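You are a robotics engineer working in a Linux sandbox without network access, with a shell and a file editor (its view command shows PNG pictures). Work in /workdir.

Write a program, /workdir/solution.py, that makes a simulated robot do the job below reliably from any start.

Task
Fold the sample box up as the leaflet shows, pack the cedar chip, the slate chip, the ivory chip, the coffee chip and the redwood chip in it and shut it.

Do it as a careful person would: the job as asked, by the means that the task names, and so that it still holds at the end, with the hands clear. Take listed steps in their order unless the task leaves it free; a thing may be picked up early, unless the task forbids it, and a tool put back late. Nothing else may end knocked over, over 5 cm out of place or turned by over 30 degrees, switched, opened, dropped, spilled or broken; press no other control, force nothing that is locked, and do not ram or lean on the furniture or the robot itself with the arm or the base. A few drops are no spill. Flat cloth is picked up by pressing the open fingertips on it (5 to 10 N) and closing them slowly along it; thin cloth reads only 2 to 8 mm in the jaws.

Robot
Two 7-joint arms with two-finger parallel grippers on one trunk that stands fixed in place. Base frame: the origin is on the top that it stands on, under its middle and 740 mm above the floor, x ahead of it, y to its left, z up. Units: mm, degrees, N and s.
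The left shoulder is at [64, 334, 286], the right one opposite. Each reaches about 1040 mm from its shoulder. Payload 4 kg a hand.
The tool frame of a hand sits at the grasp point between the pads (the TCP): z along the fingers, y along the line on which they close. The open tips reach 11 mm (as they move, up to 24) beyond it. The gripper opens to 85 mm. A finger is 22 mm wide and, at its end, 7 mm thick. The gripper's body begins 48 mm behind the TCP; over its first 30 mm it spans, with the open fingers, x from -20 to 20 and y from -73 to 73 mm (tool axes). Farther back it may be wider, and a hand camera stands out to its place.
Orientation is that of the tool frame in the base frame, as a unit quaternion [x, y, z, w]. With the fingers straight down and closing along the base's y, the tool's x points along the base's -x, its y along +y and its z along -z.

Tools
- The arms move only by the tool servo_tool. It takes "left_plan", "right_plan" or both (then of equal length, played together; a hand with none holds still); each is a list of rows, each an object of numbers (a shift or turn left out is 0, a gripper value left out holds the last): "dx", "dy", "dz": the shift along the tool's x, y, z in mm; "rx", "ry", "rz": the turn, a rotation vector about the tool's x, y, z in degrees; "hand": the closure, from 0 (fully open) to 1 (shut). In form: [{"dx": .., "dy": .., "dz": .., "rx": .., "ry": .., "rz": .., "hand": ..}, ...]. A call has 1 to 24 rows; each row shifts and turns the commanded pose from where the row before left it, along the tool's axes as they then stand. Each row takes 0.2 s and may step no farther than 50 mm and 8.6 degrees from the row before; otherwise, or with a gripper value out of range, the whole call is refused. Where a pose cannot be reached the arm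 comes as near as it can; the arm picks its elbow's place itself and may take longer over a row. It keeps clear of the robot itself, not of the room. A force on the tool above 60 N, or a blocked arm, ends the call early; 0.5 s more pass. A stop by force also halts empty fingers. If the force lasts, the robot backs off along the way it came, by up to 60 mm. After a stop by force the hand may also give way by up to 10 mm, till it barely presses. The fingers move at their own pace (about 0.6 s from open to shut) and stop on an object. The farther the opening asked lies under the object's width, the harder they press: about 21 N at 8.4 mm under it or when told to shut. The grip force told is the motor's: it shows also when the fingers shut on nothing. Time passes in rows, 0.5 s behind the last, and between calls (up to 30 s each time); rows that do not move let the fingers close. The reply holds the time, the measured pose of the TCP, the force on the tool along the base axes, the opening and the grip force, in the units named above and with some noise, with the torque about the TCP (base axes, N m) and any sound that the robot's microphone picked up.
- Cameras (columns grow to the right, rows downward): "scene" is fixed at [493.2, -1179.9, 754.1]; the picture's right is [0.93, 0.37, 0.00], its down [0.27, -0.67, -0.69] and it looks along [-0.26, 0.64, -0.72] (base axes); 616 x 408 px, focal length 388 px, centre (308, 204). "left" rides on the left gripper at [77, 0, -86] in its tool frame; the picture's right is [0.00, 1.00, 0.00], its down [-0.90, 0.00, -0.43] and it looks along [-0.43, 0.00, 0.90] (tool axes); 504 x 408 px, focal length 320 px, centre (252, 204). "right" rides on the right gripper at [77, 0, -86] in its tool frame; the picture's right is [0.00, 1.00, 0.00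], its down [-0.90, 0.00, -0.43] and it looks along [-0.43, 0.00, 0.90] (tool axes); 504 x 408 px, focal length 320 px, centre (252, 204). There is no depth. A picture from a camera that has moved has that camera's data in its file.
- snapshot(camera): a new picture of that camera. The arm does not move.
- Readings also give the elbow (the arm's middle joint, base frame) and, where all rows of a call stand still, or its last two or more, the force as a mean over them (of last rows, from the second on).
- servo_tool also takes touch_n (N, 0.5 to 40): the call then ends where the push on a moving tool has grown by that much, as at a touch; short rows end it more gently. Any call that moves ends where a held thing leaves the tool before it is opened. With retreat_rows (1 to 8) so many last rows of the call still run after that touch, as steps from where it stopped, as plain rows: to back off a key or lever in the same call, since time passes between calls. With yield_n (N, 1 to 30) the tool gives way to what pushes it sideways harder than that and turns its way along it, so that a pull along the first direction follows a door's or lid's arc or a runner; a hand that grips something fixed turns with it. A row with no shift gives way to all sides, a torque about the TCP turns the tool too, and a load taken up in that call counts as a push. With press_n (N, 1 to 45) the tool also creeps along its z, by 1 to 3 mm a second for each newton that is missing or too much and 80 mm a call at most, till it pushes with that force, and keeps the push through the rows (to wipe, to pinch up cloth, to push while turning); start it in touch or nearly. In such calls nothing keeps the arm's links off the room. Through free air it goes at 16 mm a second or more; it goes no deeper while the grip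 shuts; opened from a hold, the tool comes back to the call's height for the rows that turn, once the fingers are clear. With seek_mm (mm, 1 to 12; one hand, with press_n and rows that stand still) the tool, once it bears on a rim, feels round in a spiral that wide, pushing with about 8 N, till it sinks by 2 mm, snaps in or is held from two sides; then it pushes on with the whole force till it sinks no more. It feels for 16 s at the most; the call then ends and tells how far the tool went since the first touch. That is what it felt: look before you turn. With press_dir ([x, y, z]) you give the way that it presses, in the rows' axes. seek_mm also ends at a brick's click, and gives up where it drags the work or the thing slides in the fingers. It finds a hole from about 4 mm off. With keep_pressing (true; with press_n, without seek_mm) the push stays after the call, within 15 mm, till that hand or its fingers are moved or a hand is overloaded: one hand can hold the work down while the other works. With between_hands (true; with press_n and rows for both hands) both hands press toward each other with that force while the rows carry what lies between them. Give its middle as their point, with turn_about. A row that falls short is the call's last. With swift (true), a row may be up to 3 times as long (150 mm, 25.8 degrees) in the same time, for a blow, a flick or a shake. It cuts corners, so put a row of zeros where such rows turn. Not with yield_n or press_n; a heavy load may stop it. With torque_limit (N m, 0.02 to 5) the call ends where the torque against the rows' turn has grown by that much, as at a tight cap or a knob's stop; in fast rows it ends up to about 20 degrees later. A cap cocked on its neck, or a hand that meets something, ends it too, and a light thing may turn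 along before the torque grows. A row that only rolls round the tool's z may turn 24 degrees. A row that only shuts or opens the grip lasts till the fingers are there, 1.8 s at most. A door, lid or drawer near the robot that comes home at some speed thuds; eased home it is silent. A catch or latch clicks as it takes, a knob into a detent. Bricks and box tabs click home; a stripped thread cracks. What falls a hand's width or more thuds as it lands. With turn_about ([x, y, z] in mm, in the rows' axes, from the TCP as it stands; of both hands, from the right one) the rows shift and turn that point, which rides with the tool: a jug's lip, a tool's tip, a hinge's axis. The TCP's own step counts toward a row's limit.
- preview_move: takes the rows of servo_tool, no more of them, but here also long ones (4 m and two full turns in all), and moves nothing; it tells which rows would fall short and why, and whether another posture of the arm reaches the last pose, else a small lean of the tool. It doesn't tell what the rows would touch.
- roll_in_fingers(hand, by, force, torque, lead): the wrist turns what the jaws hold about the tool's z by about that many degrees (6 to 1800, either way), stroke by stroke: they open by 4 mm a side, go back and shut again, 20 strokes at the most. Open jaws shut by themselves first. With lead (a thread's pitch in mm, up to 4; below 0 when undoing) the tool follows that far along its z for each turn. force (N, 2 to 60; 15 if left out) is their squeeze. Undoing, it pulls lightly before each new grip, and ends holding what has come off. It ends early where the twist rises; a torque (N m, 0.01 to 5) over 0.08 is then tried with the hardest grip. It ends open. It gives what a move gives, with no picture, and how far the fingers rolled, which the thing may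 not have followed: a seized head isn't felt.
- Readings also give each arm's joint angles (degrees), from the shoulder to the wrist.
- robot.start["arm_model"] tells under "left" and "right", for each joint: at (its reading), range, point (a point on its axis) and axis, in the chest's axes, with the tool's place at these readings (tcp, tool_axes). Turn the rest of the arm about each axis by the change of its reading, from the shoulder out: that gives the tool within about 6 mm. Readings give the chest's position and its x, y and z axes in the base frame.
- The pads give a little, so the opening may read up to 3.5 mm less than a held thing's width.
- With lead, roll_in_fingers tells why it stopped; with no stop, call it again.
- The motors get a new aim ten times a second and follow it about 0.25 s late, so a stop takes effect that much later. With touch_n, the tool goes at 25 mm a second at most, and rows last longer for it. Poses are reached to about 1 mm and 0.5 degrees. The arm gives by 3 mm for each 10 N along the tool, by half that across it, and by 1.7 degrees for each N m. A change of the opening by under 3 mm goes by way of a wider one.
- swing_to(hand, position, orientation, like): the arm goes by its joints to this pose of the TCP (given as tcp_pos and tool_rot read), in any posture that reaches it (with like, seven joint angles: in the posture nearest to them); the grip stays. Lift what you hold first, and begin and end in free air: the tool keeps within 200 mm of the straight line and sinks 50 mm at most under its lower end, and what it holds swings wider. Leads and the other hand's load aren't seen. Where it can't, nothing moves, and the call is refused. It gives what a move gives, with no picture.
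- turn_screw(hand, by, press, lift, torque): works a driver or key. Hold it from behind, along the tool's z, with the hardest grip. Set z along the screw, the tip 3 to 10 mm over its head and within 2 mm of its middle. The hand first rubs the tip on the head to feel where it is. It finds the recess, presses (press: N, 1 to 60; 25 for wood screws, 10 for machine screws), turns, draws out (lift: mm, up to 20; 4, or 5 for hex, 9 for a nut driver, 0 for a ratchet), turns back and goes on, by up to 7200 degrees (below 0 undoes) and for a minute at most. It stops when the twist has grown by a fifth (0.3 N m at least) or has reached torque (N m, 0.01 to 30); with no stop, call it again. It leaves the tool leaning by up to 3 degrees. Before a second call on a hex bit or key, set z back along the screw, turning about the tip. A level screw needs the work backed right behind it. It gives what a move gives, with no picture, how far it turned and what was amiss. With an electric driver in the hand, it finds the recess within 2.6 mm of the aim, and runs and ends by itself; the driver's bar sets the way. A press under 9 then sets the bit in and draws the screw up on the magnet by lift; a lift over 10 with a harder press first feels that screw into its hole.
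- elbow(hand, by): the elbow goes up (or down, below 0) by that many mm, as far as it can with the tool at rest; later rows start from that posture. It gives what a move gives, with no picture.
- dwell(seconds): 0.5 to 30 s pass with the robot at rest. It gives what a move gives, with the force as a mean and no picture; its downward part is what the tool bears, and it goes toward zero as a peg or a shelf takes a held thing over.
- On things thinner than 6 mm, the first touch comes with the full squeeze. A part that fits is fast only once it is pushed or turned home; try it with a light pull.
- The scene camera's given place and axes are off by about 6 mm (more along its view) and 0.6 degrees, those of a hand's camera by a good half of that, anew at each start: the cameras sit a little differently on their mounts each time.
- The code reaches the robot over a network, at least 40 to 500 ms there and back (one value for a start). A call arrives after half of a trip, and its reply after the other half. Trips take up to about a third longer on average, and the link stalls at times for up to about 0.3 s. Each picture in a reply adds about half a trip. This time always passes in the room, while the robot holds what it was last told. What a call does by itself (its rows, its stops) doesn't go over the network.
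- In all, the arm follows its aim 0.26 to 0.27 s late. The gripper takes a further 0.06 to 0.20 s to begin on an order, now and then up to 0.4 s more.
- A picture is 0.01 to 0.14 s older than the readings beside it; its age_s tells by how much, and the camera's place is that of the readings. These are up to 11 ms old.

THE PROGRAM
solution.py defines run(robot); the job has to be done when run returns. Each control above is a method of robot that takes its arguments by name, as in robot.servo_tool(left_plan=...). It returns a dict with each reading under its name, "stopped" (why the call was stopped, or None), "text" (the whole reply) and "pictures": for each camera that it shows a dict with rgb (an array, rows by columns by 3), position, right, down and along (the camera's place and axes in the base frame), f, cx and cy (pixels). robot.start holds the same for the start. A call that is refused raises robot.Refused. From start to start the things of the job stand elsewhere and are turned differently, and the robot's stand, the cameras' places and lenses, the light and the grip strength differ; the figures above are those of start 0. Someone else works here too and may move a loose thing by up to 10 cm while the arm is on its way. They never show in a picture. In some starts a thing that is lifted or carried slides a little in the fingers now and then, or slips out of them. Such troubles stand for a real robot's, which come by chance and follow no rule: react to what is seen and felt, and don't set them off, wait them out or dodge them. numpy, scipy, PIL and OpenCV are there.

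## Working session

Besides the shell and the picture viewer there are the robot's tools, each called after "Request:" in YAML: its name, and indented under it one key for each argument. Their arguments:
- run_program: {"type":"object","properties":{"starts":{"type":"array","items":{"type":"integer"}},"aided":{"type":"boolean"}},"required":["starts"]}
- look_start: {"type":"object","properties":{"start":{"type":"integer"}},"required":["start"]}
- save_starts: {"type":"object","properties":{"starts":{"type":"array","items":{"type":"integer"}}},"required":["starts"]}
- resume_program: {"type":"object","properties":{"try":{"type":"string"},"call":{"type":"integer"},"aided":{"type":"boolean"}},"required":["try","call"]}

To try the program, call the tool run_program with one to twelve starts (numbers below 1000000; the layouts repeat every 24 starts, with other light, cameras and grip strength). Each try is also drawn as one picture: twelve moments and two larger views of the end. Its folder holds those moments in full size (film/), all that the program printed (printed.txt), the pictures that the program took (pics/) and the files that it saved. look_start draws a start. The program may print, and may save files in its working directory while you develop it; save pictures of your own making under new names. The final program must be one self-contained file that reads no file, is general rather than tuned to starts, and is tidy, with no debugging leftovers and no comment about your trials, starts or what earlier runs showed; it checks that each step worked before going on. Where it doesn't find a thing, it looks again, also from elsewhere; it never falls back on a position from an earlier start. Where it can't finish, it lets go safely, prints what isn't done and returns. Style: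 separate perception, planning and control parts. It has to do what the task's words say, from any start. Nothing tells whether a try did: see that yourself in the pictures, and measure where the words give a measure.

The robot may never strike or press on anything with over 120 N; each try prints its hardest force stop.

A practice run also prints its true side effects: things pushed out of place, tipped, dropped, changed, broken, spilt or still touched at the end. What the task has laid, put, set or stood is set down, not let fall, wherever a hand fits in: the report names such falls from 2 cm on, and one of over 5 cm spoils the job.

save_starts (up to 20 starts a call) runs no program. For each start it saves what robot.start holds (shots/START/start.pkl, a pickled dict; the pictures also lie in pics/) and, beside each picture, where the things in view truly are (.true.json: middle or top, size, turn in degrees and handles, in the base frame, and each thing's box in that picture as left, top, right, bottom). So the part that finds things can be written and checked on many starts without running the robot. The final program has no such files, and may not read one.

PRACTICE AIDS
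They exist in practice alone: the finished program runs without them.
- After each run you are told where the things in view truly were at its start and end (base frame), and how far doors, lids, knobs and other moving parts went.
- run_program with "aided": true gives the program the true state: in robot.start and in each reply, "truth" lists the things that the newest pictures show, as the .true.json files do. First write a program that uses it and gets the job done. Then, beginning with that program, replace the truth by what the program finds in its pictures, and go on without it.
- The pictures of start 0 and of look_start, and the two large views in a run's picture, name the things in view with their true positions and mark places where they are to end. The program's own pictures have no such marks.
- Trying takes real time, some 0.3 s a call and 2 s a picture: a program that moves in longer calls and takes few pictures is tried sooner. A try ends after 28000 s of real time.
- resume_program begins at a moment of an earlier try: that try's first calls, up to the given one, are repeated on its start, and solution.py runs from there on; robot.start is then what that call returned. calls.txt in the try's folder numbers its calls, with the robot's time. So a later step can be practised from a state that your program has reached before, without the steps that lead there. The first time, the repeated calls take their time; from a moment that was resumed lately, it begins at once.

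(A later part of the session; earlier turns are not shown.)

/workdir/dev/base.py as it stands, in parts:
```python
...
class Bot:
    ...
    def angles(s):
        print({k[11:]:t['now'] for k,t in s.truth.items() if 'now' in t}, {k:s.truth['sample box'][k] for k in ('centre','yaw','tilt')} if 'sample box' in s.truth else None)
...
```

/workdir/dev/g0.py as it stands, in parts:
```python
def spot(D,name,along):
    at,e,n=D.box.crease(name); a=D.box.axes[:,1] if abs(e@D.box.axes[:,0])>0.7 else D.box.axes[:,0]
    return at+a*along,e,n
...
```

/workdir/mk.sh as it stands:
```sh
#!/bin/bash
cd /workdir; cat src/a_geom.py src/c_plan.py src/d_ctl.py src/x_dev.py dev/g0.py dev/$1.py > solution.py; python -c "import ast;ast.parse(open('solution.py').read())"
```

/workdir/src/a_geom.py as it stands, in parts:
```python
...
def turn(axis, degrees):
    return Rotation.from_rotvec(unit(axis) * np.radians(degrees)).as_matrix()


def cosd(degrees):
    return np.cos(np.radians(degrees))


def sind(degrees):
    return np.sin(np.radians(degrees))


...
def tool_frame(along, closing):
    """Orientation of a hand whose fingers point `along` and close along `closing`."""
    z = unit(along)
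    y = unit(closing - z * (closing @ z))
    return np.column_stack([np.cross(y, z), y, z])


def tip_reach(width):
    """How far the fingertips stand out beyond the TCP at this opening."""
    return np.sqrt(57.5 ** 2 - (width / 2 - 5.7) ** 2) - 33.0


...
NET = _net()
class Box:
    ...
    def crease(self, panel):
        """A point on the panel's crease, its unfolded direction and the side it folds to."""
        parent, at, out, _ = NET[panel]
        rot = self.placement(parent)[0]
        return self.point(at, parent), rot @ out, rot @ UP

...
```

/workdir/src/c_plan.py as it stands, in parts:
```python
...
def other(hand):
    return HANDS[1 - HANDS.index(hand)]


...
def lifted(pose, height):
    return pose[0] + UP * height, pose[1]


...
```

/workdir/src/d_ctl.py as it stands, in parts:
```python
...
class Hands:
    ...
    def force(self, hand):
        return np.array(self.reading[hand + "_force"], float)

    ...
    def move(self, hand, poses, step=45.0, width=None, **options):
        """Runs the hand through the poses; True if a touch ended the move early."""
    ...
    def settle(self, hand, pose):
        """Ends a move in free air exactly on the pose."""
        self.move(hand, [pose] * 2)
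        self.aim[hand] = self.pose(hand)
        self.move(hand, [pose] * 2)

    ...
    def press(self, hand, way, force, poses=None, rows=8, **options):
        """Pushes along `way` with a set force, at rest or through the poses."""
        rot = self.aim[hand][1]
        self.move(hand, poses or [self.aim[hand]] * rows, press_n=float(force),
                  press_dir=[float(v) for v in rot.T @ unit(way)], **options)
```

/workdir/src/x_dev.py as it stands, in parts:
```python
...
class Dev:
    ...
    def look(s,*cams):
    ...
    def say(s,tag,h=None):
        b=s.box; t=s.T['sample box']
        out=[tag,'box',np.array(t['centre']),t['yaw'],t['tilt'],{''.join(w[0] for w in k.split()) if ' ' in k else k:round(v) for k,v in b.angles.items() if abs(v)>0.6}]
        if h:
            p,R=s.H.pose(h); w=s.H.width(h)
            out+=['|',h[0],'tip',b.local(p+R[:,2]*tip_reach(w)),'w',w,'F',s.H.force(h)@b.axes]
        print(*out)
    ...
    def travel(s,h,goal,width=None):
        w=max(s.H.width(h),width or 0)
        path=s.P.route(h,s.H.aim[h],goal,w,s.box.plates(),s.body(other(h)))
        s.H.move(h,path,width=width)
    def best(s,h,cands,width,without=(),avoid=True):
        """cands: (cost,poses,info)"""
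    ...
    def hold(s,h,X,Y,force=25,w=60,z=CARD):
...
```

Request:
run_program:
  starts: [2]
  aided: true

```text
start 2: the program ran to its end; ended at 80 s after 49 calls; force stops 0; side effects: sample box is still touched; picture: runs/027_start2/film.png
truly, at the start (base frame, mm): sample box middle [285.0, -547.0, 2.0], turned -179.0 degrees; cedar chip middle [235.0, -258.0, 10.0], turned -21.0 degrees; sample box inside top [285.0, -548.0, 3.0], turned -179.0 degrees; slate chip middle [335.0, -249.0, 10.0], turned -178.0 degrees; ivory chip middle [273.0, -144.0, 10.0], turned 155.0 degrees; coffee chip middle [152.0, -151.0, 10.0], turned -4.0 degrees; redwood chip middle [144.0, -254.0, 10.0], turned -98.0 degrees; sample box left side middle [420.0, -544.0, 2.0], turned to 0.0 degrees (shut 90.0, open 0.0); sample box left back ear middle [422.0, -654.0, 2.0], turned to 0.0 degrees (shut 90.0, open 0.0); sample box left front ear middle [418.0, -431.0, 2.0], turned to -0.0 degrees (shut 90.0, open 0.0); sample box left lid wing middle [415.0, -763.0, 2.0], turned to 0.0 degrees (shut 90.0, open 0.0); sample box back wall middle [287.0, -657.0, 2.0], turned to -0.0 degrees (shut 90.0, open 0.0); sample box front wall middle [282.0, -436.0, 2.0], turned to -0.0 degrees (shut 90.0, open 0.0); sample box lid middle [289.0, -763.0, 2.0], turned to 0.0 degrees (shut 90.0, open 0.0); sample box wall top middle [282.0, -408.0, 2.0], turned to -0.0 degrees (shut 90.0, open 0.0); sample box inner wall middle [281.0, -382.0, 2.0], turned to -0.0 degrees (shut 90.0, open 0.0)
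truly, at the end (base frame, mm): sample box middle [282.0, -560.0, 2.0], turned -178.0 degrees; sample box inside top [282.0, -561.0, 3.0], turned -178.0 degrees; slate chip middle [335.0, -249.0, 10.0], turned -178.0 degrees; ivory chip middle [273.0, -144.0, 10.0], turned 155.0 degrees; coffee chip middle [152.0, -151.0, 10.0], turned -4.0 degrees; redwood chip middle [144.0, -254.0, 10.0], turned -98.0 degrees; sample box front wall middle [278.0, -449.0, 2.0], turned to 0.2 degrees (shut 90.0, open 0.0); sample box wall top middle [278.0, -422.0, 2.0], turned to -0.0 degrees (shut 90.0, open 0.0); sample box right side middle [146.0, -564.0, 2.0], turned to 0.0 degrees (shut 90.0, open 0.0); sample box back wall middle [285.0, -670.0, 2.0], turned to 0.0 degrees (shut 90.0, open 0.0); sample box right back ear middle [149.0, -674.0, 2.0], turned to 0.5 degrees (shut 90.0, open 0.0); sample box left side middle [417.0, -556.0, 2.0], turned to 1.2 degrees (shut 90.0, open 0.0); sample box inner wall middle [277.0, -395.0, 2.0], turned to -0.0 degrees (shut 90.0, open 0.0); sample box right front ear middle [143.0, -451.0, 2.0], turned to 0.2 degrees (shut 90.0, open 0.0); sample box left front ear middle [414.0, -443.0, 2.0], turned to 0.3 degrees (shut 90.0, open 0.0); sample box left back ear middle [420.0, -666.0, 2.0], turned to 0.4 degrees (shut 90.0, open 0.0)
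truly, parts that move: sample box left side turns from 90 (shut) to 0 (open) degrees: 0 at the start, 0 to 3.6 on the way, 1.2 at the end; sample box left back ear turns from 90 (shut) to 0 (open) degrees: 0 at the start, 0 to 0.4 on the way, 0.4 at the end; sample box left front ear turns from 90 (shut) to 0 (open) degrees: -0 at the start, -0 to 0.3 on the way, 0.3 at the end; sample box left lid wing turns from 90 (shut) to 0 (open) degrees: 0 at the start, 0 to 0 on the way, 0 at the end; sample box back wall turns from 90 (shut) to 0 (open) degrees: -0 at the start, -0 to 0.2 on the way, 0 at the end; sample box front wall turns from 90 (shut) to 0 (open) degrees: -0 at the start, -0 to 0.4 on the way, 0.2 at the end; sample box lid turns from 90 (shut) to 0 (open) degrees: 0 at the start, -0.2 to 0 on the way, 0 at the end; sample box wall top turns from 90 (shut) to 0 (open) degrees: -0 at the start, -0 to -0 on the way, -0 at the end
 best right 14.9 (-10, 1, 20, <function pinch.<locals>.cands.<locals>.pose at 0x7f8deee6cfe0>)
down box [ 285. -547.    2.] -179.0 0 {} | r tip [123.6  21.1   2.5] w 82.0 F [ 1.3 -1.1 17.4]
shut box [ 285. -547.    2.] -179.0 0 {} | r tip [125.8  21.8   2.7] w 65.3 F [ 9.3 -1.5 33.8]
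20.3
lean box [ 293. -548.    2.] -180.0 0 {'rs': 3} | r tip [131.2  21.3  -0.4] w 63.5 F [ 1.8 -0.2  5.5]
4.0
free box [ 295. -549.    2.] -180.0 0 {'rs': 1} | r tip [130.8  19.9  90.1] w 85.2 F [-0.  -0.6 -0.7]
 best right 16.7 (5, -1, 20, <function pinch.<locals>.cands.<locals>.pose at 0x7f8deee6f600>)
down box [ 295. -549.    2.] -180.0 0 {'rs': 1} | r tip [-120.7   20.8   -0.9] w 82.9 F [ 5.8 -1.3 18.6]
shut box [ 295. -549.    2.] -180.0 0 {'rs': 1} | r tip [-126.1   21.5    0.5] w 65.9 F [ 1.6 -2.9 30.6]
25.4
lean box [ 285. -552.    2.] -179.0 0 {'rs': 1, 'ls': 3} | r tip [-132.4   20.1   -4. ] w 63.8 F [-3.1 -0.8  5.1]
2.2
free box [ 279. -552.    2.] -178.0 0 {'rs': 1, 'ls': 3} | r tip [-133.8   23.6   85. ] w 84.2 F [-0.4  0.6 -1.2]
 best left 19.6 (0, 40, -1)
hold box [ 281. -558.    2.] -178.0 0 {'rs': 1, 'ls': 3} | l tip [ -0.5 -10.6   9.6] w 51.2 F [ 0.9 -9.  23. ]
 best right 17.9 (0, 1, 40, <function sweep.<locals>.cands.<locals>.pose at 0x7f8deee6d9e0>)
55 box [ 280. -559.    2.] -179.0 0 {'rs': 1, 'ls': 1} | r tip [-145.2   37.5   38.9] w 0.0 F [ 0.2 -0.2  0.1]
holder [ 0.5  0.7 -0.1]
end box [ 280. -559.    2.] -179.0 0 {'rs': 1, 'ls': 1} | r tip [-90.4  36.9  13.4] w 0.0 F [-0.1  0.  -0.2]
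free box [ 280. -559.    2.] -179.0 0 {'rs': 1, 'ls': 1} | r tip [-136.5   39.1   96.5] w 0.0 F [1.2 0.5 0.6]
 best right 24.1 (-10, 1, 40, <function sweep.<locals>.cands.<locals>.pose at 0x7f8deeead080>)
55 box [ 282. -560.    2.] -178.0 0 {'ls': 1} | r tip [145.8  39.   41.6] w 0.0 F [-1.4 -0.2 -0.2]
holder [-1.2  0.3  0. ]
end box [ 282. -560.    2.] -178.0 0 {'ls': 1} | r tip [89.6 39.9 15.1] w 0.0 F [-0.3 -0.4  0.3]
free box [ 282. -560.    2.] -178.0 0 {'ls': 1} | r tip [133.3  40.1  99.5] w 0.0 F [ 0.3 -0.  -0.4]
```

```bash
cd /workdir && cat > dev/g1.py <<'E'
def lift(D,h,name,L=48,alongs=(0,20,40),steps=()):
    H=D.H; g=other(h)
    def cands():
        out=[]
        for along in alongs:
          at,e,n=spot(D,name,along)
          for pitch in range(-30,31,5):
            for flip in (1,-1):
                R=turn(e,pitch)@tool_frame(-n,flip*np.cross(e,n))
                def pose(x,z,R=R,at=at,e=e,n=n,pitch=pitch):
                    return at+e*(x+11)+n*(z-1.5+7*abs(sind(pitch)))-R[:,2]*tip_reach(0),R
                out.append((abs(pitch)+abs(along)*0.05,[pose(L+5,70),pose(L+5,0),pose(0,L-10),pose(-L+12,14)],(pitch,flip,along,pose)))
        return out
    poses,info=D.best(h,cands(),0,without=[k for k in NET if k==name or NET[k][0]==name]); pose=info[3]
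    D.travel(h,poses[0],0); H.settle(h,pose(L+4,5))
    H.move(h,[pose(L+4,-1),pose(L-4,-1),pose(L-4,-1)],step=4); D.look(h); D.say('in',h)
    for t,x in steps:
        H.move(h,[pose(L*cosd(t)-x,L*sind(t)-0.5)]*2,step=3); D.look(h); D.say(t,h); print('   holder',H.force(g)@D.box.axes)
    H.move(h,[pose(L+10,30),pose(L+10,100)]); D.look(h); D.say('free',h)
def run(robot):
    D=Dev(robot); H=D.H; D.leaf=([-96,-612,133],87); D.look()
    D.hold('left',0,0,24,w=50); D.look('left'); D.say('hold','left')
    lift(D,'right','right side',steps=((4,5),(8,6),(12,7),(16,8),(21,9),(27,10),(35,10),(50,10)))
E
./mk.sh g1
```

```text
(no output)
```

Request:
run_program:
  starts: [2]
  aided: true

```text
start 2: the program ran to its end; ended at 36 s after 29 calls; force stops 0; side effects: sample box is still touched; picture: runs/028_start2/film.png
truly, at the start (base frame, mm): sample box middle [285.0, -547.0, 2.0], turned -179.0 degrees; cedar chip middle [235.0, -258.0, 10.0], turned -21.0 degrees; sample box inside top [285.0, -548.0, 3.0], turned -179.0 degrees; slate chip middle [335.0, -249.0, 10.0], turned -178.0 degrees; ivory chip middle [273.0, -144.0, 10.0], turned 155.0 degrees; coffee chip middle [152.0, -151.0, 10.0], turned -4.0 degrees; redwood chip middle [144.0, -254.0, 10.0], turned -98.0 degrees; sample box left side middle [420.0, -544.0, 2.0], turned to 0.0 degrees (shut 90.0, open 0.0); sample box left back ear middle [422.0, -654.0, 2.0], turned to 0.0 degrees (shut 90.0, open 0.0); sample box left front ear middle [418.0, -431.0, 2.0], turned to -0.0 degrees (shut 90.0, open 0.0); sample box left lid wing middle [415.0, -763.0, 2.0], turned to 0.0 degrees (shut 90.0, open 0.0); sample box back wall middle [287.0, -657.0, 2.0], turned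 to -0.0 degrees (shut 90.0, open 0.0); sample box front wall middle [282.0, -436.0, 2.0], turned to -0.0 degrees (shut 90.0, open 0.0); sample box lid middle [289.0, -763.0, 2.0], turned to 0.0 degrees (shut 90.0, open 0.0); sample box wall top middle [282.0, -408.0, 2.0], turned to -0.0 degrees (shut 90.0, open 0.0); sample box inner wall middle [281.0, -382.0, 2.0], turned to -0.0 degrees (shut 90.0, open 0.0)
truly, at the end (base frame, mm): sample box middle [292.0, -553.0, 2.0], turned -179.0 degrees; sample box inside top [292.0, -555.0, 3.0], turned -179.0 degrees; slate chip middle [335.0, -249.0, 10.0], turned -178.0 degrees; ivory chip middle [273.0, -144.0, 10.0], turned 155.0 degrees; coffee chip middle [152.0, -151.0, 10.0], turned -4.0 degrees; redwood chip middle [144.0, -254.0, 10.0], turned -98.0 degrees; sample box front wall middle [290.0, -443.0, 2.0], turned to 0.1 degrees (shut 90.0, open 0.0); sample box back wall middle [295.0, -664.0, 2.0], turned to 0.0 degrees (shut 90.0, open 0.0); sample box wall top middle [289.0, -415.0, 2.0], turned to -0.0 degrees (shut 90.0, open 0.0); sample box right side middle [156.0, -556.0, 2.0], turned to 0.0 degrees (shut 90.0, open 0.0); sample box left side middle [428.0, -550.0, 2.0], turned to 0.1 degrees (shut 90.0, open 0.0); sample box right back ear middle [159.0, -667.0, 2.0], turned to 0.1 degrees (shut 90.0, open 0.0); sample box inner wall middle [288.0, -388.0, 2.0], turned to -0.0 degrees (shut 90.0, open 0.0); sample box right front ear middle [154.0, -444.0, 2.0], turned to 0.0 degrees (shut 90.0, open 0.0); sample box left front ear middle [425.0, -438.0, 2.0], turned to 0.0 degrees (shut 90.0, open 0.0); sample box left back ear middle [430.0, -661.0, 2.0], turned to 0.1 degrees (shut 90.0,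 open 0.0)
truly, parts that move: sample box left side turns from 90 (shut) to 0 (open) degrees: 0 at the start, 0 to 0.1 on the way, 0.1 at the end; sample box left back ear turns from 90 (shut) to 0 (open) degrees: 0 at the start, 0 to 0.1 on the way, 0.1 at the end; sample box left front ear turns from 90 (shut) to 0 (open) degrees: -0 at the start, -0 to -0 on the way, 0 at the end; sample box left lid wing turns from 90 (shut) to 0 (open) degrees: 0 at the start, 0 to 0 on the way, 0 at the end; sample box back wall turns from 90 (shut) to 0 (open) degrees: -0 at the start, -0 to -0 on the way, 0 at the end; sample box front wall turns from 90 (shut) to 0 (open) degrees: -0 at the start, -0 to 0.1 on the way, 0.1 at the end; sample box lid turns from 90 (shut) to 0 (open) degrees: 0 at the start, 0 to 0 on the way, 0 at the end; sample box wall top turns from 90 (shut) to 0 (open) degrees: -0 at the start, -0 to -0 on the way, -0 at the end
 best left 23.0 (0, 40, -1)
hold box [ 286. -552.    2.] -179.0 0 {} | l tip [-2.3  1.1  9.4] w 50.8 F [ 0.7 -8.4 21.2]
 best right 14.2 (-10, 1, 40, <function lift.<locals>.cands.<locals>.pose at 0x7f764331f2e0>)
in box [ 286. -552.    2.] -179.0 0 {} | r tip [170.3  40.9   0.2] w 0.1 F [ 8.9  0.  12.4]
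4 box [ 287. -552.    2.] -179.0 0 {} | r tip [170.5  41.2   0.2] w 0.1 F [9.2 1.3 3.5]
   holder [-0.5 -6.7 23.4]
8 box [ 289. -553.    2.] -179.0 0 {'rs': 2} | r tip [170.2  40.7   1.9] w 0.1 F [7.5 2.4 0.7]
   holder [-0.1 -6.1 23.5]
12 box [ 290. -553.    2.] -179.0 0 {'rs': 5} | r tip [169.9  40.7   5.1] w 0.1 F [ 7.4  3.3 -1.7]
   holder [-0.6 -3.9 22.4]
16 box [ 291. -553.    2.] -179.0 0 {'rs': 8} | r tip [169.2  40.8   7.6] w 0.1 F [ 9.1  2.8 -1.4]
   holder [-3.  -2.7 21.7]
21 box [ 292. -553.    2.] -179.0 0 {'rs': 13} | r tip [168.6  40.4  12.4] w 0.1 F [ 8.   2.4 -2.4]
   holder [-2.1 -4.6 24.3]
27 box [ 292. -553.    2.] -179.0 0 {} | r tip [162.2  39.6  17.1] w 0.1 F [-0.2 -0.3 -0.1]
   holder [-1.3 -4.2 23.8]
35 box [ 292. -553.    2.] -179.0 0 {} | r tip [158.3  39.1  23.7] w 0.1 F [ 0.6 -0.2  0.2]
   holder [-2.5 -4.  22.5]
50 box [ 292. -553.    2.] -179.0 0 {} | r tip [149.5  39.   33. ] w 0.1 F [-0.2 -0.5 -0.7]
   holder [-2.3 -4.8 24. ]
free box [ 292. -553.    2.] -179.0 0 {} | r tip [184.5  40.   99.4] w 0.1 F [-0.7 -0.3 -0.6]
```

```bash
cd /workdir && cat > dev/g0.py <<'E'
def spot(D,name,along):
    at,e,n=D.box.crease(name); a=D.box.axes[:,1] if abs(e@D.box.axes[:,0])>0.7 else D.box.axes[:,0]
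    return at+a*along,e,n
def sweep(D,h,name,L=48,alongs=(0,20,40),end=165,push=16):
    H=D.H; g=other(h)
    def cands():
        out=[]
        for along in alongs:
          at,e,n=spot(D,name,along)
          for pitch in range(-30,31,5):
            for flip in (1,-1):
                R=turn(e,pitch)@tool_frame(-n,flip*np.cross(e,n))
                def pose(x,z,R=R,at=at,e=e,n=n,pitch=pitch):
                    return at+e*(x+11)+n*(z-1.5+7*abs(sind(pitch)))-R[:,2]*tip_reach(0),R
                out.append((abs(pitch)*0.5+abs(along)*0.4,[pose(L+5,70),pose(L+5,0),pose(0,L-10),pose(-L+12,14)],(pitch,flip,along,pose)))
        return out
    poses,info=D.best(h,cands(),0,without=[k for k in NET if k==name or NET[k][0]==name]); pose=info[3]
    D.travel(h,poses[0],0); H.settle(h,pose(L+5,5))
    g0=H.pose(g)[0]; at,e,n=spot(D,name,0)
    H.move(h,[pose(L+5,-1),pose(L-6,-1)],step=4)
    H.press(h,-e,push,rows=8); D.say('in',h); print('   holder',H.force(g)@D.box.axes,(H.pose(g)[0]-g0)@D.box.axes)
    a=H.aim[h]
    H.press(h,-e,push,poses=[(a[0]+e*L*(cosd(t)-1)+n*L*sind(t),a[1]) for t in (0,1.5,3,4.5,6,8,10,13,16,20,24,28,33)])
    D.look(h); D.say('33',h); print('   holder',H.force(g)@D.box.axes,(H.pose(g)[0]-g0)@D.box.axes)
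    s=(H.pose(g)[0]-g0)@e
    H.move(h,[pose(s+L*cosd(t)-3,L*sind(t)-z) for t,z in ((42,2),(52,4),(62,7))]); D.look(h); D.say('62',h)
    s=(H.pose(g)[0]-g0)@e
    r=L-12
    def arc(t): return pose(s+r*cosd(t)+1.5*sind(t),1.5+r*sind(t)-1.5*cosd(t))
    H.move(h,[arc(t) for t in np.arange(75,end+1,15)]+[arc(end)]); D.look(h); D.say('end',h); print('   holder',H.force(g)@D.box.axes,(H.pose(g)[0]-g0)@D.box.axes)
    H.move(h,[arc(t) for t in (150,130,110,90,75)]+[lifted(arc(75),60)]); H.aim[h]=H.pose(h); D.look(h); D.say('free',h)
E
cat > dev/g1.py <<'E'
def run(robot):
    D=Dev(robot); H=D.H; D.leaf=([-96,-612,133],87); D.look()
    D.hold('left',0,0,24,w=40); D.look('left'); D.say('hold','left')
    sweep(D,'right','right side'); sweep(D,'right','left side'); D.look('scene')
E
./mk.sh g1
```

```text
(no output)
```

Request:
run_program:
  starts: [2]
  aided: true

```text
start 2: the program ran to its end; ended at 58 s after 34 calls; force stops 0; side effects: sample box is still touched; picture: runs/029_start2/film.png
truly, at the start (base frame, mm): sample box middle [285.0, -547.0, 2.0], turned -179.0 degrees; cedar chip middle [235.0, -258.0, 10.0], turned -21.0 degrees; sample box inside top [285.0, -548.0, 3.0], turned -179.0 degrees; slate chip middle [335.0, -249.0, 10.0], turned -178.0 degrees; ivory chip middle [273.0, -144.0, 10.0], turned 155.0 degrees; coffee chip middle [152.0, -151.0, 10.0], turned -4.0 degrees; redwood chip middle [144.0, -254.0, 10.0], turned -98.0 degrees; sample box left side middle [420.0, -544.0, 2.0], turned to 0.0 degrees (shut 90.0, open 0.0); sample box left back ear middle [422.0, -654.0, 2.0], turned to 0.0 degrees (shut 90.0, open 0.0); sample box left front ear middle [418.0, -431.0, 2.0], turned to -0.0 degrees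 (shut 90.0, open 0.0); sample box left lid wing middle [415.0, -763.0, 2.0], turned to 0.0 degrees (shut 90.0, open 0.0); sample box back wall middle [287.0, -657.0, 2.0], turned to -0.0 degrees (shut 90.0, open 0.0); sample box front wall middle [282.0, -436.0, 2.0], turned to -0.0 degrees (shut 90.0, open 0.0); sample box lid middle [289.0, -763.0, 2.0], turned to 0.0 degrees (shut 90.0, open 0.0); sample box wall top middle [282.0, -408.0, 2.0], turned to -0.0 degrees (shut 90.0, open 0.0); sample box inner wall middle [281.0, -382.0, 2.0], turned to -0.0 degrees (shut 90.0, open 0.0)
truly, at the end (base frame, mm): sample box middle [295.0, -554.0, 2.0], turned -179.0 degrees; cedar chip middle [235.0, -258.0, 10.0], turned -21.0 degrees; sample box inside top [295.0, -556.0, 3.0], turned -179.0 degrees; slate chip middle [335.0, -249.0, 10.0], turned -178.0 degrees; ivory chip middle [273.0, -144.0, 10.0], turned 155.0 degrees; coffee chip middle [152.0, -151.0, 10.0], turned -4.0 degrees; redwood chip middle [144.0, -254.0, 10.0], turned -98.0 degrees; sample box front wall middle [293.0, -443.0, 2.0], turned to 0.0 degrees (shut 90.0, open 0.0); sample box left side middle [431.0, -551.0, 2.0], turned to 0.0 degrees (shut 90.0, open 0.0); sample box back wall middle [298.0, -665.0, 2.0], turned to 0.0 degrees (shut 90.0, open 0.0); sample box wall top middle [293.0, -416.0, 2.0], turned to -0.0 degrees (shut 90.0, open 0.0); sample box right side middle [160.0, -557.0, 2.0], turned to 0.1 degrees (shut 90.0, open 0.0); sample box inner wall middle [292.0, -389.0, 2.0], turned to -0.0 degrees (shut 90.0, open 0.0); sample box left back ear middle [433.0, -662.0, 2.0], turned to 0.1 degrees (shut 90.0, open 0.0); sample box right front ear middle [158.0, -444.0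, 2.0], turned to 0.1 degrees (shut 90.0, open 0.0); sample box left front ear middle [429.0, -439.0, 2.0], turned to 0.2 degrees (shut 90.0, open 0.0)
truly, parts that move: sample box left side turns from 90 (shut) to 0 (open) degrees: 0 at the start, 0 to 1.8 on the way, 0 at the end; sample box left back ear turns from 90 (shut) to 0 (open) degrees: 0 at the start, 0 to 0.1 on the way, 0.1 at the end; sample box left front ear turns from 90 (shut) to 0 (open) degrees: -0 at the start, -0 to 0.2 on the way, 0.2 at the end; sample box left lid wing turns from 90 (shut) to 0 (open) degrees: 0 at the start, 0 to 0 on the way, 0 at the end; sample box back wall turns from 90 (shut) to 0 (open) degrees: -0 at the start, -0 to 0.1 on the way, 0 at the end; sample box front wall turns from 90 (shut) to 0 (open) degrees: -0 at the start, -0 to 0.1 on the way, 0 at the end; sample box lid turns from 90 (shut) to 0 (open) degrees: 0 at the start, 0 to 0 on the way, 0 at the end; sample box wall top turns from 90 (shut) to 0 (open) degrees: -0 at the start, -0 to -0 on the way, -0 at the end
 best left 22.7 (0, 40, -1)
hold box [ 286. -552.    2.] -179.0 0 {} | l tip [-2.5  1.2  9.6] w 40.3 F [ 0.6 -7.3 20.7]
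 best right 12.7 (-20, 1, 20, <function sweep.<locals>.cands.<locals>.pose at 0x7f147c379d00>)
in box [ 291. -554.    2.] -179.0 0 {} | r tip [165.1  22.7   1.2] w 0.0 F [15.4  1.3  8.4]
   holder [-2.8 -3.4 23.1] [-3.9  1.6 -0.2]
33 box [ 298. -554.    2.] -179.0 0 {} | r tip [153.4  19.2  24.6] w 0.0 F [-0.4  0.2  0.7]
   holder [-5.1 -1.6 22.5] [-7.8  1.7 -0.3]
62 box [ 298. -554.    2.] -179.0 0 {} | r tip [146.8  17.6  37.7] w 0.0 F [-0.3 -0.5 -0.6]
end box [ 298. -554.    2.] -179.0 0 {} | r tip [92.4 17.6 15.3] w 0.0 F [0.2 0.3 0.5]
   holder [-5.1 -1.5 23.4] [-7.7  1.7 -0.3]
free box [ 298. -554.    2.] -179.0 0 {} | r tip [136.1  19.4  98.9] w 0.0 F [-0.2 -0.7 -0.4]
 best right 17.0 (20, 1, 0, <function sweep.<locals>.cands.<locals>.pose at 0x7f147c3602c0>)
in box [ 295. -554.    2.] -179.0 0 {} | r tip [-131.5    0.3    4.2] w 0.0 F [-1.3 -0.3  0.8]
   holder [-3.  -3.  23.5] [ 2.6 -0.   0.2]
33 box [ 295. -554.    2.] -179.0 0 {} | r tip [-49.2   0.8  30.6] w 0.0 F [0.7 0.3 0.4]
   holder [-2.4 -3.  22.6] [ 2.6 -0.   0.2]
62 box [ 295. -554.    2.] -179.0 0 {} | r tip [-142.9    1.    38.9] w 0.0 F [-0.6  0.6 -0.4]
end box [ 295. -554.    2.] -179.0 0 {} | r tip [-88.6  -0.1  13.9] w 0.0 F [-0.1 -0.5  0.3]
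   holder [-3.1 -3.5 24.4] [ 2.6 -0.   0.1]
free box [ 295. -554.    2.] -179.0 0 {} | r tip [-136.     1.    96.4] w 0.0 F [ 0.1  0.2 -0.1]
```

```bash
cd /workdir
cat > dev/g1.py <<'E'
def lift(D,h,name,along,push,steps,L=48):
    H=D.H; g=other(h)
    at,e,n=spot(D,name,along); c=[]
    for flip in (1,-1):
        R=tool_frame(-n,flip*e)
        def pose(x,z,R=R): return at+e*(x+7)+n*(z-1.5)-R[:,2]*tip_reach(0),R
        c.append((0,[pose(L+5,70),pose(L+5,0),pose(L-20,30)],pose))
    poses,pose=D.best(h,c,0,without=[k for k in NET if k==name or NET[k][0]==name])
    g0=H.pose(g)[0]
    D.travel(h,poses[0],0); H.settle(h,pose(L+5,5))
    H.move(h,[pose(L+5,-2),pose(L-6,-2)],step=4); D.say('touch',h)
    H.press(h,-e,push,rows=8); D.look(h); D.say('in',h)
    t0=0
    for t in steps:
        a=H.aim[h]
        H.press(h,-e,push,poses=[(a[0]+e*L*(cosd(u)-cosd(t0))+n*L*(sind(u)-sind(t0)),a[1]) for u in np.linspace(t0,t,4)[1:]]); t0=t
        D.look(h); th=D.box.angles[name]; D.say(t,h); print('   slip',(H.pose(h)[0][2]-tip_reach(0)-(1.5+L*sind(th)-1.5*cosd(th))).round(1),'holder',H.force(g)@D.box.axes,(H.pose(g)[0]-g0)@D.box.axes)
        if H.force(h)@e<2: break
    H.move(h,[pose(L+10,30),pose(L+10,100)]); D.look(h); D.say('free',h)
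def run(robot):
    D=Dev(robot); H=D.H; D.leaf=([-96,-612,133],87); D.look()
    D.hold('left',-20,45,24,w=0); D.look('left'); D.say('hold','left')
    lift(D,'right','right side',48,15,(4,8,12,16,21,27,35))
E
./mk.sh g1
```

```text
(no output)
```

Request:
run_program:
  starts: [2]
  aided: true

```text
start 2: the program crashed; ended at 10 s after 5 calls; force stops 0; side effects: sample box is still touched; picture: runs/030_start2/film.png
truly, at the start (base frame, mm): sample box middle [285.0, -547.0, 2.0], turned -179.0 degrees; cedar chip middle [235.0, -258.0, 10.0], turned -21.0 degrees; sample box inside top [285.0, -548.0, 3.0], turned -179.0 degrees; slate chip middle [335.0, -249.0, 10.0], turned -178.0 degrees; ivory chip middle [273.0, -144.0, 10.0], turned 155.0 degrees; coffee chip middle [152.0, -151.0, 10.0], turned -4.0 degrees; redwood chip middle [144.0, -254.0, 10.0], turned -98.0 degrees; sample box left side middle [420.0, -544.0, 2.0], turned to 0.0 degrees (shut 90.0, open 0.0); sample box left back ear middle [422.0, -654.0, 2.0], turned to 0.0 degrees (shut 90.0, open 0.0); sample box left front ear middle [418.0, -431.0, 2.0], turned to -0.0 degrees (shut 90.0, open 0.0); sample box left lid wing middle [415.0, -763.0, 2.0], turned to 0.0 degrees (shut 90.0, open 0.0); sample box back wall middle [287.0, -657.0, 2.0], turned to -0.0 degrees (shut 90.0, open 0.0); sample box front wall middle [282.0, -436.0, 2.0], turned to -0.0 degrees (shut 90.0, open 0.0); sample box lid middle [289.0, -763.0, 2.0], turned to 0.0 degrees (shut 90.0, open 0.0); sample box wall top middle [282.0, -408.0, 2.0], turned to -0.0 degrees (shut 90.0, open 0.0); sample box inner wall middle [281.0, -382.0, 2.0], turned to -0.0 degrees (shut 90.0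, open 0.0)
truly, at the end (base frame, mm): sample box middle [287.0, -552.0, 2.0], turned -179.0 degrees; cedar chip middle [235.0, -258.0, 10.0], turned -21.0 degrees; sample box inside top [287.0, -553.0, 3.0], turned -179.0 degrees; slate chip middle [335.0, -249.0, 10.0], turned -178.0 degrees; ivory chip middle [273.0, -144.0, 10.0], turned 155.0 degrees; coffee chip middle [152.0, -151.0, 10.0], turned -4.0 degrees; redwood chip middle [144.0, -254.0, 10.0], turned -98.0 degrees; sample box back wall middle [289.0, -662.0, 2.0], turned to 0.1 degrees (shut 90.0, open 0.0); sample box left side middle [422.0, -549.0, 2.0], turned to 0.0 degrees (shut 90.0, open 0.0); sample box front wall middle [284.0, -441.0, 2.0], turned to 0.0 degrees (shut 90.0, open 0.0); sample box left back ear middle [424.0, -659.0, 2.0], turned to 0.1 degrees (shut 90.0, open 0.0); sample box right side middle [151.0, -554.0, 2.0], turned to 0.0 degrees (shut 90.0, open 0.0); sample box wall top middle [284.0, -413.0, 2.0], turned to 0.0 degrees (shut 90.0, open 0.0); sample box right back ear middle [153.0, -664.0, 2.0], turned to 0.0 degrees (shut 90.0, open 0.0); sample box left front ear middle [420.0, -436.0, 2.0], turned to -0.0 degrees (shut 90.0, open 0.0); sample box lid middle [291.0, -768.0, 2.0], turned to -0.0 degrees (shut 90.0, open 0.0)
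truly, parts that move: sample box left side turns from 90 (shut) to 0 (open) degrees: 0 at the start, 0 to 0 on the way, 0 at the end; sample box left back ear turns from 90 (shut) to 0 (open) degrees: 0 at the start, 0 to 0.1 on the way, 0.1 at the end; sample box left front ear turns from 90 (shut) to 0 (open) degrees: -0 at the start, -0 to -0 on the way, -0 at the end; sample box left lid wing turns from 90 (shut) to 0 (open) degrees: 0 at the start, 0 to 0 on the way, 0 at the end; sample box back wall turns from 90 (shut) to 0 (open) degrees: -0 at the start, -0 to 0.1 on the way, 0.1 at the end; sample box front wall turns from 90 (shut) to 0 (open) degrees: -0 at the start, -0 to -0 on the way, 0 at the end; sample box lid turns from 90 (shut) to 0 (open) degrees: 0 at the start, 0 to 0 on the way, -0 at the end; sample box wall top turns from 90 (shut) to 0 (open) degrees: -0 at the start, -0 to -0 on the way, 0 at the end
 best left 10.2 (-15, 55, -1)
hold box [ 287. -551.    2.] -179.0 0 {} | l tip [-18.2  46.8  11.5] w 0.0 F [ 1.8 -7.8 21.8]
 best right -7.7 <function lift.<locals>.pose at 0x7f36e21fcd60>
Traceback (most recent call last):
  File "solution.py", line 533, in run
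    lift(D,'right','right side',48,15,(4,8,12,16,21,27,35))
    ~~~~^^^^^^^^^^^^^^^^^^^^^^^^^^^^^^^^^^^^^^^^^^^^^^^^^^^
  File "solution.py", line 518, in lift
    poses,pose=D.best(h,c,0,without=[k for k in NET if k==name or NET[k][0]==name])
               ~~~~~~^^^^^^^^^^^^^^^^^^^^^^^^^^^^^^^^^^^^^^^^^^^^^^^^^^^^^^^^^^^^^^
  File "solution.py", line 466, in best
    if out[0][1]<0: raise Trouble('none')
                    ^^^^^^^^^^^^^^^^^^^^^
<run_path>.Trouble: none
```

Request:
run_program:
  starts: [22]
  aided: true

```text
start 22: the program ran to its end; ended at 29 s after 24 calls; force stops 0; side effects: sample box is still touched; picture: runs/031_start22/film.png
truly, at the start (base frame, mm): sample box middle [581.0, -249.0, 2.0], turned -167.0 degrees; cedar chip middle [143.0, -159.0, 10.0], turned 21.0 degrees; sample box inside top [582.0, -251.0, 3.0], turned -167.0 degrees; slate chip middle [407.0, 106.0, 10.0], turned 13.0 degrees; ivory chip middle [317.0, -210.0, 10.0], turned 143.0 degrees; coffee chip middle [295.0, -42.0, 10.0], turned 17.0 degrees; redwood chip middle [429.0, -11.0, 10.0], turned -131.0 degrees; sample box right lid wing middle [506.0, -491.0, 2.0], turned to 0.0 degrees (shut 90.0, open 0.0); sample box right back ear middle [473.0, -386.0, 2.0], turned to 0.0 degrees (shut 90.0, open 0.0); leaflet middle [290.0, -567.0, 133.0], turned 137.0 degrees; sample box lid middle [628.0, -460.0, 2.0], turned to 0.0 degrees (shut 90.0, open 0.0); sample box back wall middle [605.0, -357.0, 2.0], turned to -0.0 degrees (shut 90.0, open 0.0); sample box lid flap middle [650.0, -559.0, 2.0], turned to 0.0 degrees (shut 90.0, open 0.0); sample box inner wall middle [545.0, -88.0, 2.0], turned to -0.0 degrees (shut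 90.0, open 0.0); sample box right side middle [449.0, -279.0, 2.0], turned to 0.0 degrees (shut 90.0, open 0.0); sample box wall top middle [551.0, -114.0, 2.0], turned to -0.0 degrees (shut 90.0, open 0.0)
truly, at the end (base frame, mm): sample box middle [596.0, -252.0, 2.0], turned -168.0 degrees; cedar chip middle [143.0, -159.0, 10.0], turned 21.0 degrees; sample box inside top [596.0, -253.0, 3.0], turned -168.0 degrees; slate chip middle [407.0, 106.0, 10.0], turned 13.0 degrees; ivory chip middle [317.0, -210.0, 10.0], turned 143.0 degrees; coffee chip middle [295.0, -42.0, 10.0], turned 17.0 degrees; redwood chip middle [429.0, -11.0, 10.0], turned -131.0 degrees; sample box back wall middle [619.0, -360.0, 2.0], turned to 0.1 degrees (shut 90.0, open 0.0); sample box left side middle [729.0, -224.0, 2.0], turned to 0.2 degrees (shut 90.0, open 0.0); sample box right side middle [463.0, -280.0, 2.0], turned to 0.0 degrees (shut 90.0, open 0.0); sample box left back ear middle [752.0, -331.0, 2.0], turned to 0.3 degrees (shut 90.0, open 0.0); sample box front wall middle [573.0, -143.0, 2.0], turned to 0.3 degrees (shut 90.0, open 0.0); sample box right back ear middle [487.0, -388.0, 2.0], turned to 0.1 degrees (shut 90.0, open 0.0); sample box wall top middle [567.0, -117.0, 2.0], turned to 0.0 degrees (shut 90.0, open 0.0); sample box lid middle [641.0, -463.0, 2.0], turned to -0.1 degrees (shut 90.0, open 0.0); sample box left front ear middle [705.0, -114.0, 2.0], turned to -0.0 degrees (shut 90.0, open 0.0)
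truly, parts that move: sample box right lid wing turns from 90 (shut) to 0 (open) degrees: 0 at the start, 0 to 0 on the way, -0 at the end; sample box right back ear turns from 90 (shut) to 0 (open) degrees: 0 at the start, 0 to 0.1 on the way, 0.1 at the end; sample box lid turns from 90 (shut) to 0 (open) degrees: 0 at the start, -0.1 to 0 on the way, -0.1 at the end; sample box back wall turns from 90 (shut) to 0 (open) degrees: -0 at the start, -0 to 0.1 on the way, 0.1 at the end; sample box lid flap turns from 90 (shut) to 0 (open) degrees: 0 at the start, 0 to 0 on the way, 0 at the end; sample box inner wall turns from 90 (shut) to 0 (open) degrees: -0 at the start, -0 to -0 on the way, -0 at the end; sample box right side turns from 90 (shut) to 0 (open) degrees: 0 at the start, 0 to 11.3 on the way, 0 at the end; sample box wall top turns from 90 (shut) to 0 (open) degrees: -0 at the start, -0 to -0 on the way, 0 at the end
 best left 24.7 (0, 25, -1)
hold box [ 584. -252.    2.] -168.0 0 {} | l tip [-20.7  45.5   6.8] w 0.0 F [ 4.1 -7.5 22.8]
 best right 15.9 <function lift.<locals>.pose at 0x7f19a33ad080>
touch box [ 586. -253.    2.] -168.0 0 {} | r tip [162.9  46.2  -0.4] w 0.0 F [ 8.5 -0.2  6.3]
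in box [ 590. -253.    2.] -168.0 0 {} | r tip [164.5  44.2  -0.4] w 0.0 F [13.2  0.3  7.5]
4 box [ 591. -253.    2.] -168.0 0 {} | r tip [163.7  44.1  -0.1] w 0.0 F [10.3  1.   0.7]
   slip -0.2 holder [-3.  -1.1 23.1] [-5.2  1.8  0.3]
8 box [ 593. -252.    2.] -168.0 0 {'rs': 3} | r tip [163.7  44.    1.8] w 0.0 F [11.8  1.5 -0.4]
   slip -0.4 holder [-4.4 -2.2 21.8] [-6.5  1.6  0. ]
12 box [ 595. -252.    2.] -168.0 0 {'rs': 7} | r tip [163.6  43.8   6.3] w 0.0 F [14.1  1.3  0.6]
   slip 0.1 holder [-4.2 -1.6 24.3] [-7.1  1.5  0.1]
16 box [ 595. -252.    2.] -168.0 0 {'rs': 11} | r tip [162.6  43.5   9.4] w 0.0 F [14.5  1.1 -2.1]
   slip -0.1 holder [-5.6 -1.3 23.2] [-7.5  1.5  0.1]
21 box [ 596. -252.    2.] -168.0 0 {} | r tip [150.4  43.5  15.8] w 0.0 F [ 0.  -0.3  0.5]
   slip 15.8 holder [-5.2 -1.9 22.9] [-8.1  1.6  0.1]
free box [ 596. -252.    2.] -168.0 0 {} | r tip [191.4  47.7 103. ] w 0.0 F [0.  1.1 0. ]
```

```bash
cd /workdir && cat > dev/g1.py <<'E'
def lift(D,h,name,along,deep,steps,L=48,pitch=0):
    H=D.H; g=other(h)
    at,e,n=spot(D,name,along); c=[]
    for flip in (1,-1):
        R=turn(e,pitch)@tool_frame(-n,flip*e)
        def pose(x,z,R=R): return at+e*(x+7)+n*(z-1.5+11*abs(sind(pitch)))-R[:,2]*tip_reach(0),R
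        c.append((0,[pose(L+5,70),pose(L+5,0),pose(L-20,30)],pose))
    poses,pose=D.best(h,c,0,without=[k for k in NET if k==name or NET[k][0]==name])
    g0=H.pose(g)[0]
    D.travel(h,poses[0],0); H.settle(h,pose(L+5,5))
    H.move(h,[pose(L+5,-3),pose(L-4,-3),pose(L-deep,-1.5)],step=4); D.look(h); D.say('in',h)
    for t in steps:
        H.move(h,[pose(L*cosd(t)-deep,L*sind(t)-1)]*2,step=3)
        D.look(h); th=D.box.angles[name]; D.say(t,h); print('   slip',(H.pose(h)[0][2]-tip_reach(0)-(1.5+L*sind(th)-1.5*cosd(th))).round(1),'holder',H.force(g)@D.box.axes,(H.pose(g)[0]-g0)@D.box.axes)
        if H.force(h)@e<2: break
    H.move(h,[pose(L+10,30),pose(L+10,100)]); D.look(h); D.say('free',h)
def run(robot):
    D=Dev(robot); H=D.H; D.look()
    D.hold('left',0,20,24,w=0); D.look('left'); D.say('hold','left')
    lift(D,'right','right side',20,16,(8,14,20,28,38))
    lift(D,'right','left side',20,16,(14,38),pitch=10)
E
./mk.sh g1
```

```text
(no output)
```

Request:
run_program:
  starts: [22]
  aided: true

```text
start 22: the program crashed; ended at 26 s after 21 calls; force stops 0; side effects: sample box is still touched; picture: runs/032_start22/film.png
truly, at the start (base frame, mm): sample box middle [581.0, -249.0, 2.0], turned -167.0 degrees; cedar chip middle [143.0, -159.0, 10.0], turned 21.0 degrees; sample box inside top [582.0, -251.0, 3.0], turned -167.0 degrees; slate chip middle [407.0, 106.0, 10.0], turned 13.0 degrees; ivory chip middle [317.0, -210.0, 10.0], turned 143.0 degrees; coffee chip middle [295.0, -42.0, 10.0], turned 17.0 degrees; redwood chip middle [429.0, -11.0, 10.0], turned -131.0 degrees; sample box right lid wing middle [506.0, -491.0, 2.0], turned to 0.0 degrees (shut 90.0, open 0.0); sample box right back ear middle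 [473.0, -386.0, 2.0], turned to 0.0 degrees (shut 90.0, open 0.0); leaflet middle [290.0, -567.0, 133.0], turned 137.0 degrees; sample box lid middle [628.0, -460.0, 2.0], turned to 0.0 degrees (shut 90.0, open 0.0); sample box back wall middle [605.0, -357.0, 2.0], turned to -0.0 degrees (shut 90.0, open 0.0); sample box lid flap middle [650.0, -559.0, 2.0], turned to 0.0 degrees (shut 90.0, open 0.0); sample box inner wall middle [545.0, -88.0, 2.0], turned to -0.0 degrees (shut 90.0, open 0.0); sample box right side middle [449.0, -279.0, 2.0], turned to 0.0 degrees (shut 90.0, open 0.0); sample box wall top middle [551.0, -114.0, 2.0], turned to -0.0 degrees (shut 90.0, open 0.0)
truly, at the end (base frame, mm): sample box middle [592.0, -252.0, 2.0], turned -168.0 degrees; cedar chip middle [143.0, -159.0, 10.0], turned 21.0 degrees; sample box inside top [593.0, -253.0, 3.0], turned -168.0 degrees; slate chip middle [407.0, 106.0, 10.0], turned 13.0 degrees; ivory chip middle [317.0, -210.0, 10.0], turned 143.0 degrees; coffee chip middle [295.0, -42.0, 10.0], turned 17.0 degrees; redwood chip middle [429.0, -11.0, 10.0], turned -131.0 degrees; sample box back wall middle [616.0, -360.0, 2.0], turned to 0.1 degrees (shut 90.0, open 0.0); sample box front wall middle [569.0, -143.0, 2.0], turned to 0.2 degrees (shut 90.0, open 0.0); sample box right side middle [460.0, -280.0, 2.0], turned to 0.1 degrees (shut 90.0, open 0.0); sample box left side middle [725.0, -223.0, 2.0], turned to 0.1 degrees (shut 90.0, open 0.0); sample box wall top middle [563.0, -117.0, 2.0], turned to 0.0 degrees (shut 90.0, open 0.0); sample box right back ear middle [483.0, -388.0, 2.0], turned to 0.1 degrees (shut 90.0, open 0.0); sample box left back ear middle [748.0, -331.0, 2.0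], turned to 0.1 degrees (shut 90.0, open 0.0); sample box inner wall middle [558.0, -90.0, 2.0], turned to 0.0 degrees (shut 90.0, open 0.0); sample box right front ear middle [436.0, -170.0, 2.0], turned to 0.0 degrees (shut 90.0, open 0.0)
truly, parts that move: sample box right lid wing turns from 90 (shut) to 0 (open) degrees: 0 at the start, 0 to 0 on the way, 0 at the end; sample box right back ear turns from 90 (shut) to 0 (open) degrees: 0 at the start, 0 to 0.1 on the way, 0.1 at the end; sample box lid turns from 90 (shut) to 0 (open) degrees: 0 at the start, 0 to 0 on the way, 0 at the end; sample box back wall turns from 90 (shut) to 0 (open) degrees: -0 at the start, -0 to 0.1 on the way, 0.1 at the end; sample box lid flap turns from 90 (shut) to 0 (open) degrees: 0 at the start, 0 to 0 on the way, 0 at the end; sample box inner wall turns from 90 (shut) to 0 (open) degrees: -0 at the start, -0 to -0 on the way, 0 at the end; sample box right side turns from 90 (shut) to 0 (open) degrees: 0 at the start, 0 to 15.7 on the way, 0.1 at the end; sample box wall top turns from 90 (shut) to 0 (open) degrees: -0 at the start, -0 to -0 on the way, 0 at the end
 best left 27.8 (0, 20, -1)
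hold box [ 584. -252.    2.] -168.0 0 {} | l tip [ 0.3 19.9  6. ] w 0.0 F [ 3.5 -6.6 23.1]
 best right 5.8 <function lift.<locals>.pose at 0x7f5603355080>
in box [ 591. -252.    2.] -168.0 0 {} | r tip [164.4  17.7  -0. ] w 0.0 F [11.4  0.   2.8]
8 box [ 592. -252.    2.] -168.0 0 {'rs': 7} | r tip [164.4  17.7   5.4] w 0.0 F [ 9.2  0.8 -1.7]
   slip -0.5 holder [-1.8 -0.9 23.4] [-4.8  1.6  0.1]
14 box [ 592. -252.    2.] -168.0 0 {'rs': 11} | r tip [162.7  17.2   9.1] w 0.0 F [10.1  3.2 -1.9]
   slip -0.4 holder [-3.1 -1.3 23. ] [-5.4  1.5  0.3]
20 box [ 592. -252.    2.] -168.0 0 {'rs': 16} | r tip [161.8  16.8  13.3] w 0.0 F [10.1  2.4 -2.4]
   slip 0.2 holder [-3.  -3.2 22.3] [-5.5  1.5  0.3]
28 box [ 592. -252.    2.] -168.0 0 {} | r tip [151.3  17.2  23.3] w 0.0 F [ 0.1 -0.7  0.1]
   slip 23.2 holder [-3.1 -2.8 22.9] [-5.5  1.5  0.3]
free box [ 592. -252.    2.] -168.0 0 {} | r tip [183.3  13.6 101.4] w 0.0 F [ 0.6  0.4 -0.9]
 best right -8.4 <function lift.<locals>.pose at 0x7f5603355080>
Traceback (most recent call last):
  File "solution.py", line 531, in run
    lift(D,'right','left side',20,16,(14,38),pitch=10)
    ~~~~^^^^^^^^^^^^^^^^^^^^^^^^^^^^^^^^^^^^^^^^^^^^^^
  File "solution.py", line 518, in lift
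    poses,pose=D.best(h,c,0,without=[k for k in NET if k==name or NET[k][0]==name])
               ~~~~~~^^^^^^^^^^^^^^^^^^^^^^^^^^^^^^^^^^^^^^^^^^^^^^^^^^^^^^^^^^^^^^
  File "solution.py", line 466, in best
    if out[0][1]<0: raise Trouble('none')
                    ^^^^^^^^^^^^^^^^^^^^^
<run_path>.Trouble: none
```

```bash
cd /workdir
cat > dev/g1.py <<'E'
def lift(D,h,name,along,push,steps,L=48,pitch=0,side=False):
    H=D.H; g=other(h)
    at,e,n=spot(D,name,along); c=[]; a,b=(11,7) if side else (7,11)
    for pitch in (pitch,-pitch):
      for flip in (1,-1):
        R=turn(e,pitch)@tool_frame(-n,flip*(np.cross(e,n) if side else e))
        def pose(x,z,R=R): return at+e*(x+a)+n*(z-1.5+b*abs(sind(pitch)))-R[:,2]*tip_reach(0),R
        c.append((0,[pose(L+5,70),pose(L+5,0),pose(L-20,30)],pose))
    poses,pose=D.best(h,c,0,without=[k for k in NET if k==name or NET[k][0]==name])
    g0=H.pose(g)[0]
    D.travel(h,poses[0],0); H.settle(h,pose(L+5,5))
    deep=16
    H.move(h,[pose(L+5,-3),pose(L-4,-3),pose(L-deep,-2)],step=4)
    for k in range(3):
        F=H.force(h); miss=push-F@e+0.4*max(F[2],0)
        if miss<1: break
        deep+=min(miss*1.4,10); H.move(h,[pose(L-deep,-2)],step=4)
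    D.look(h); D.say('in %d'%deep,h); print('   holder',H.force(g)@D.box.axes,(H.pose(g)[0]-g0)@D.box.axes)
    for t in steps:
        H.move(h,[pose(L*cosd(t)-deep-min(t/8,2),L*sind(t)-1)]*2,step=3)
        D.look(h); th=D.box.angles[name]; D.say(t,h); print('   slip',(H.pose(h)[0][2]-tip_reach(0)-(1.5+L*sind(th)-1.5*cosd(th))).round(1),'holder',H.force(g)@D.box.axes,(H.pose(g)[0]-g0)@D.box.axes)
        if H.force(h)@e<2: break
    H.move(h,[pose(L+10,30),pose(L+10,100)]); D.look(h); D.say('free',h)
def run(robot):
    D=Dev(robot); H=D.H; D.look()
    D.hold('left',0,20,24,w=0); D.look('left'); D.say('hold','left')
    lift(D,'right','right side',20,16,(14,24,34))
    lift(D,'right','left side',20,16,(14,34),pitch=10,side=True)
E
./mk.sh g1; sed -i 's/if out\[0\]\[1\]<0: raise/if out[0][1]<-15: raise/' src/x_dev.py; ./mk.sh g1
```

```text
(no output)
```

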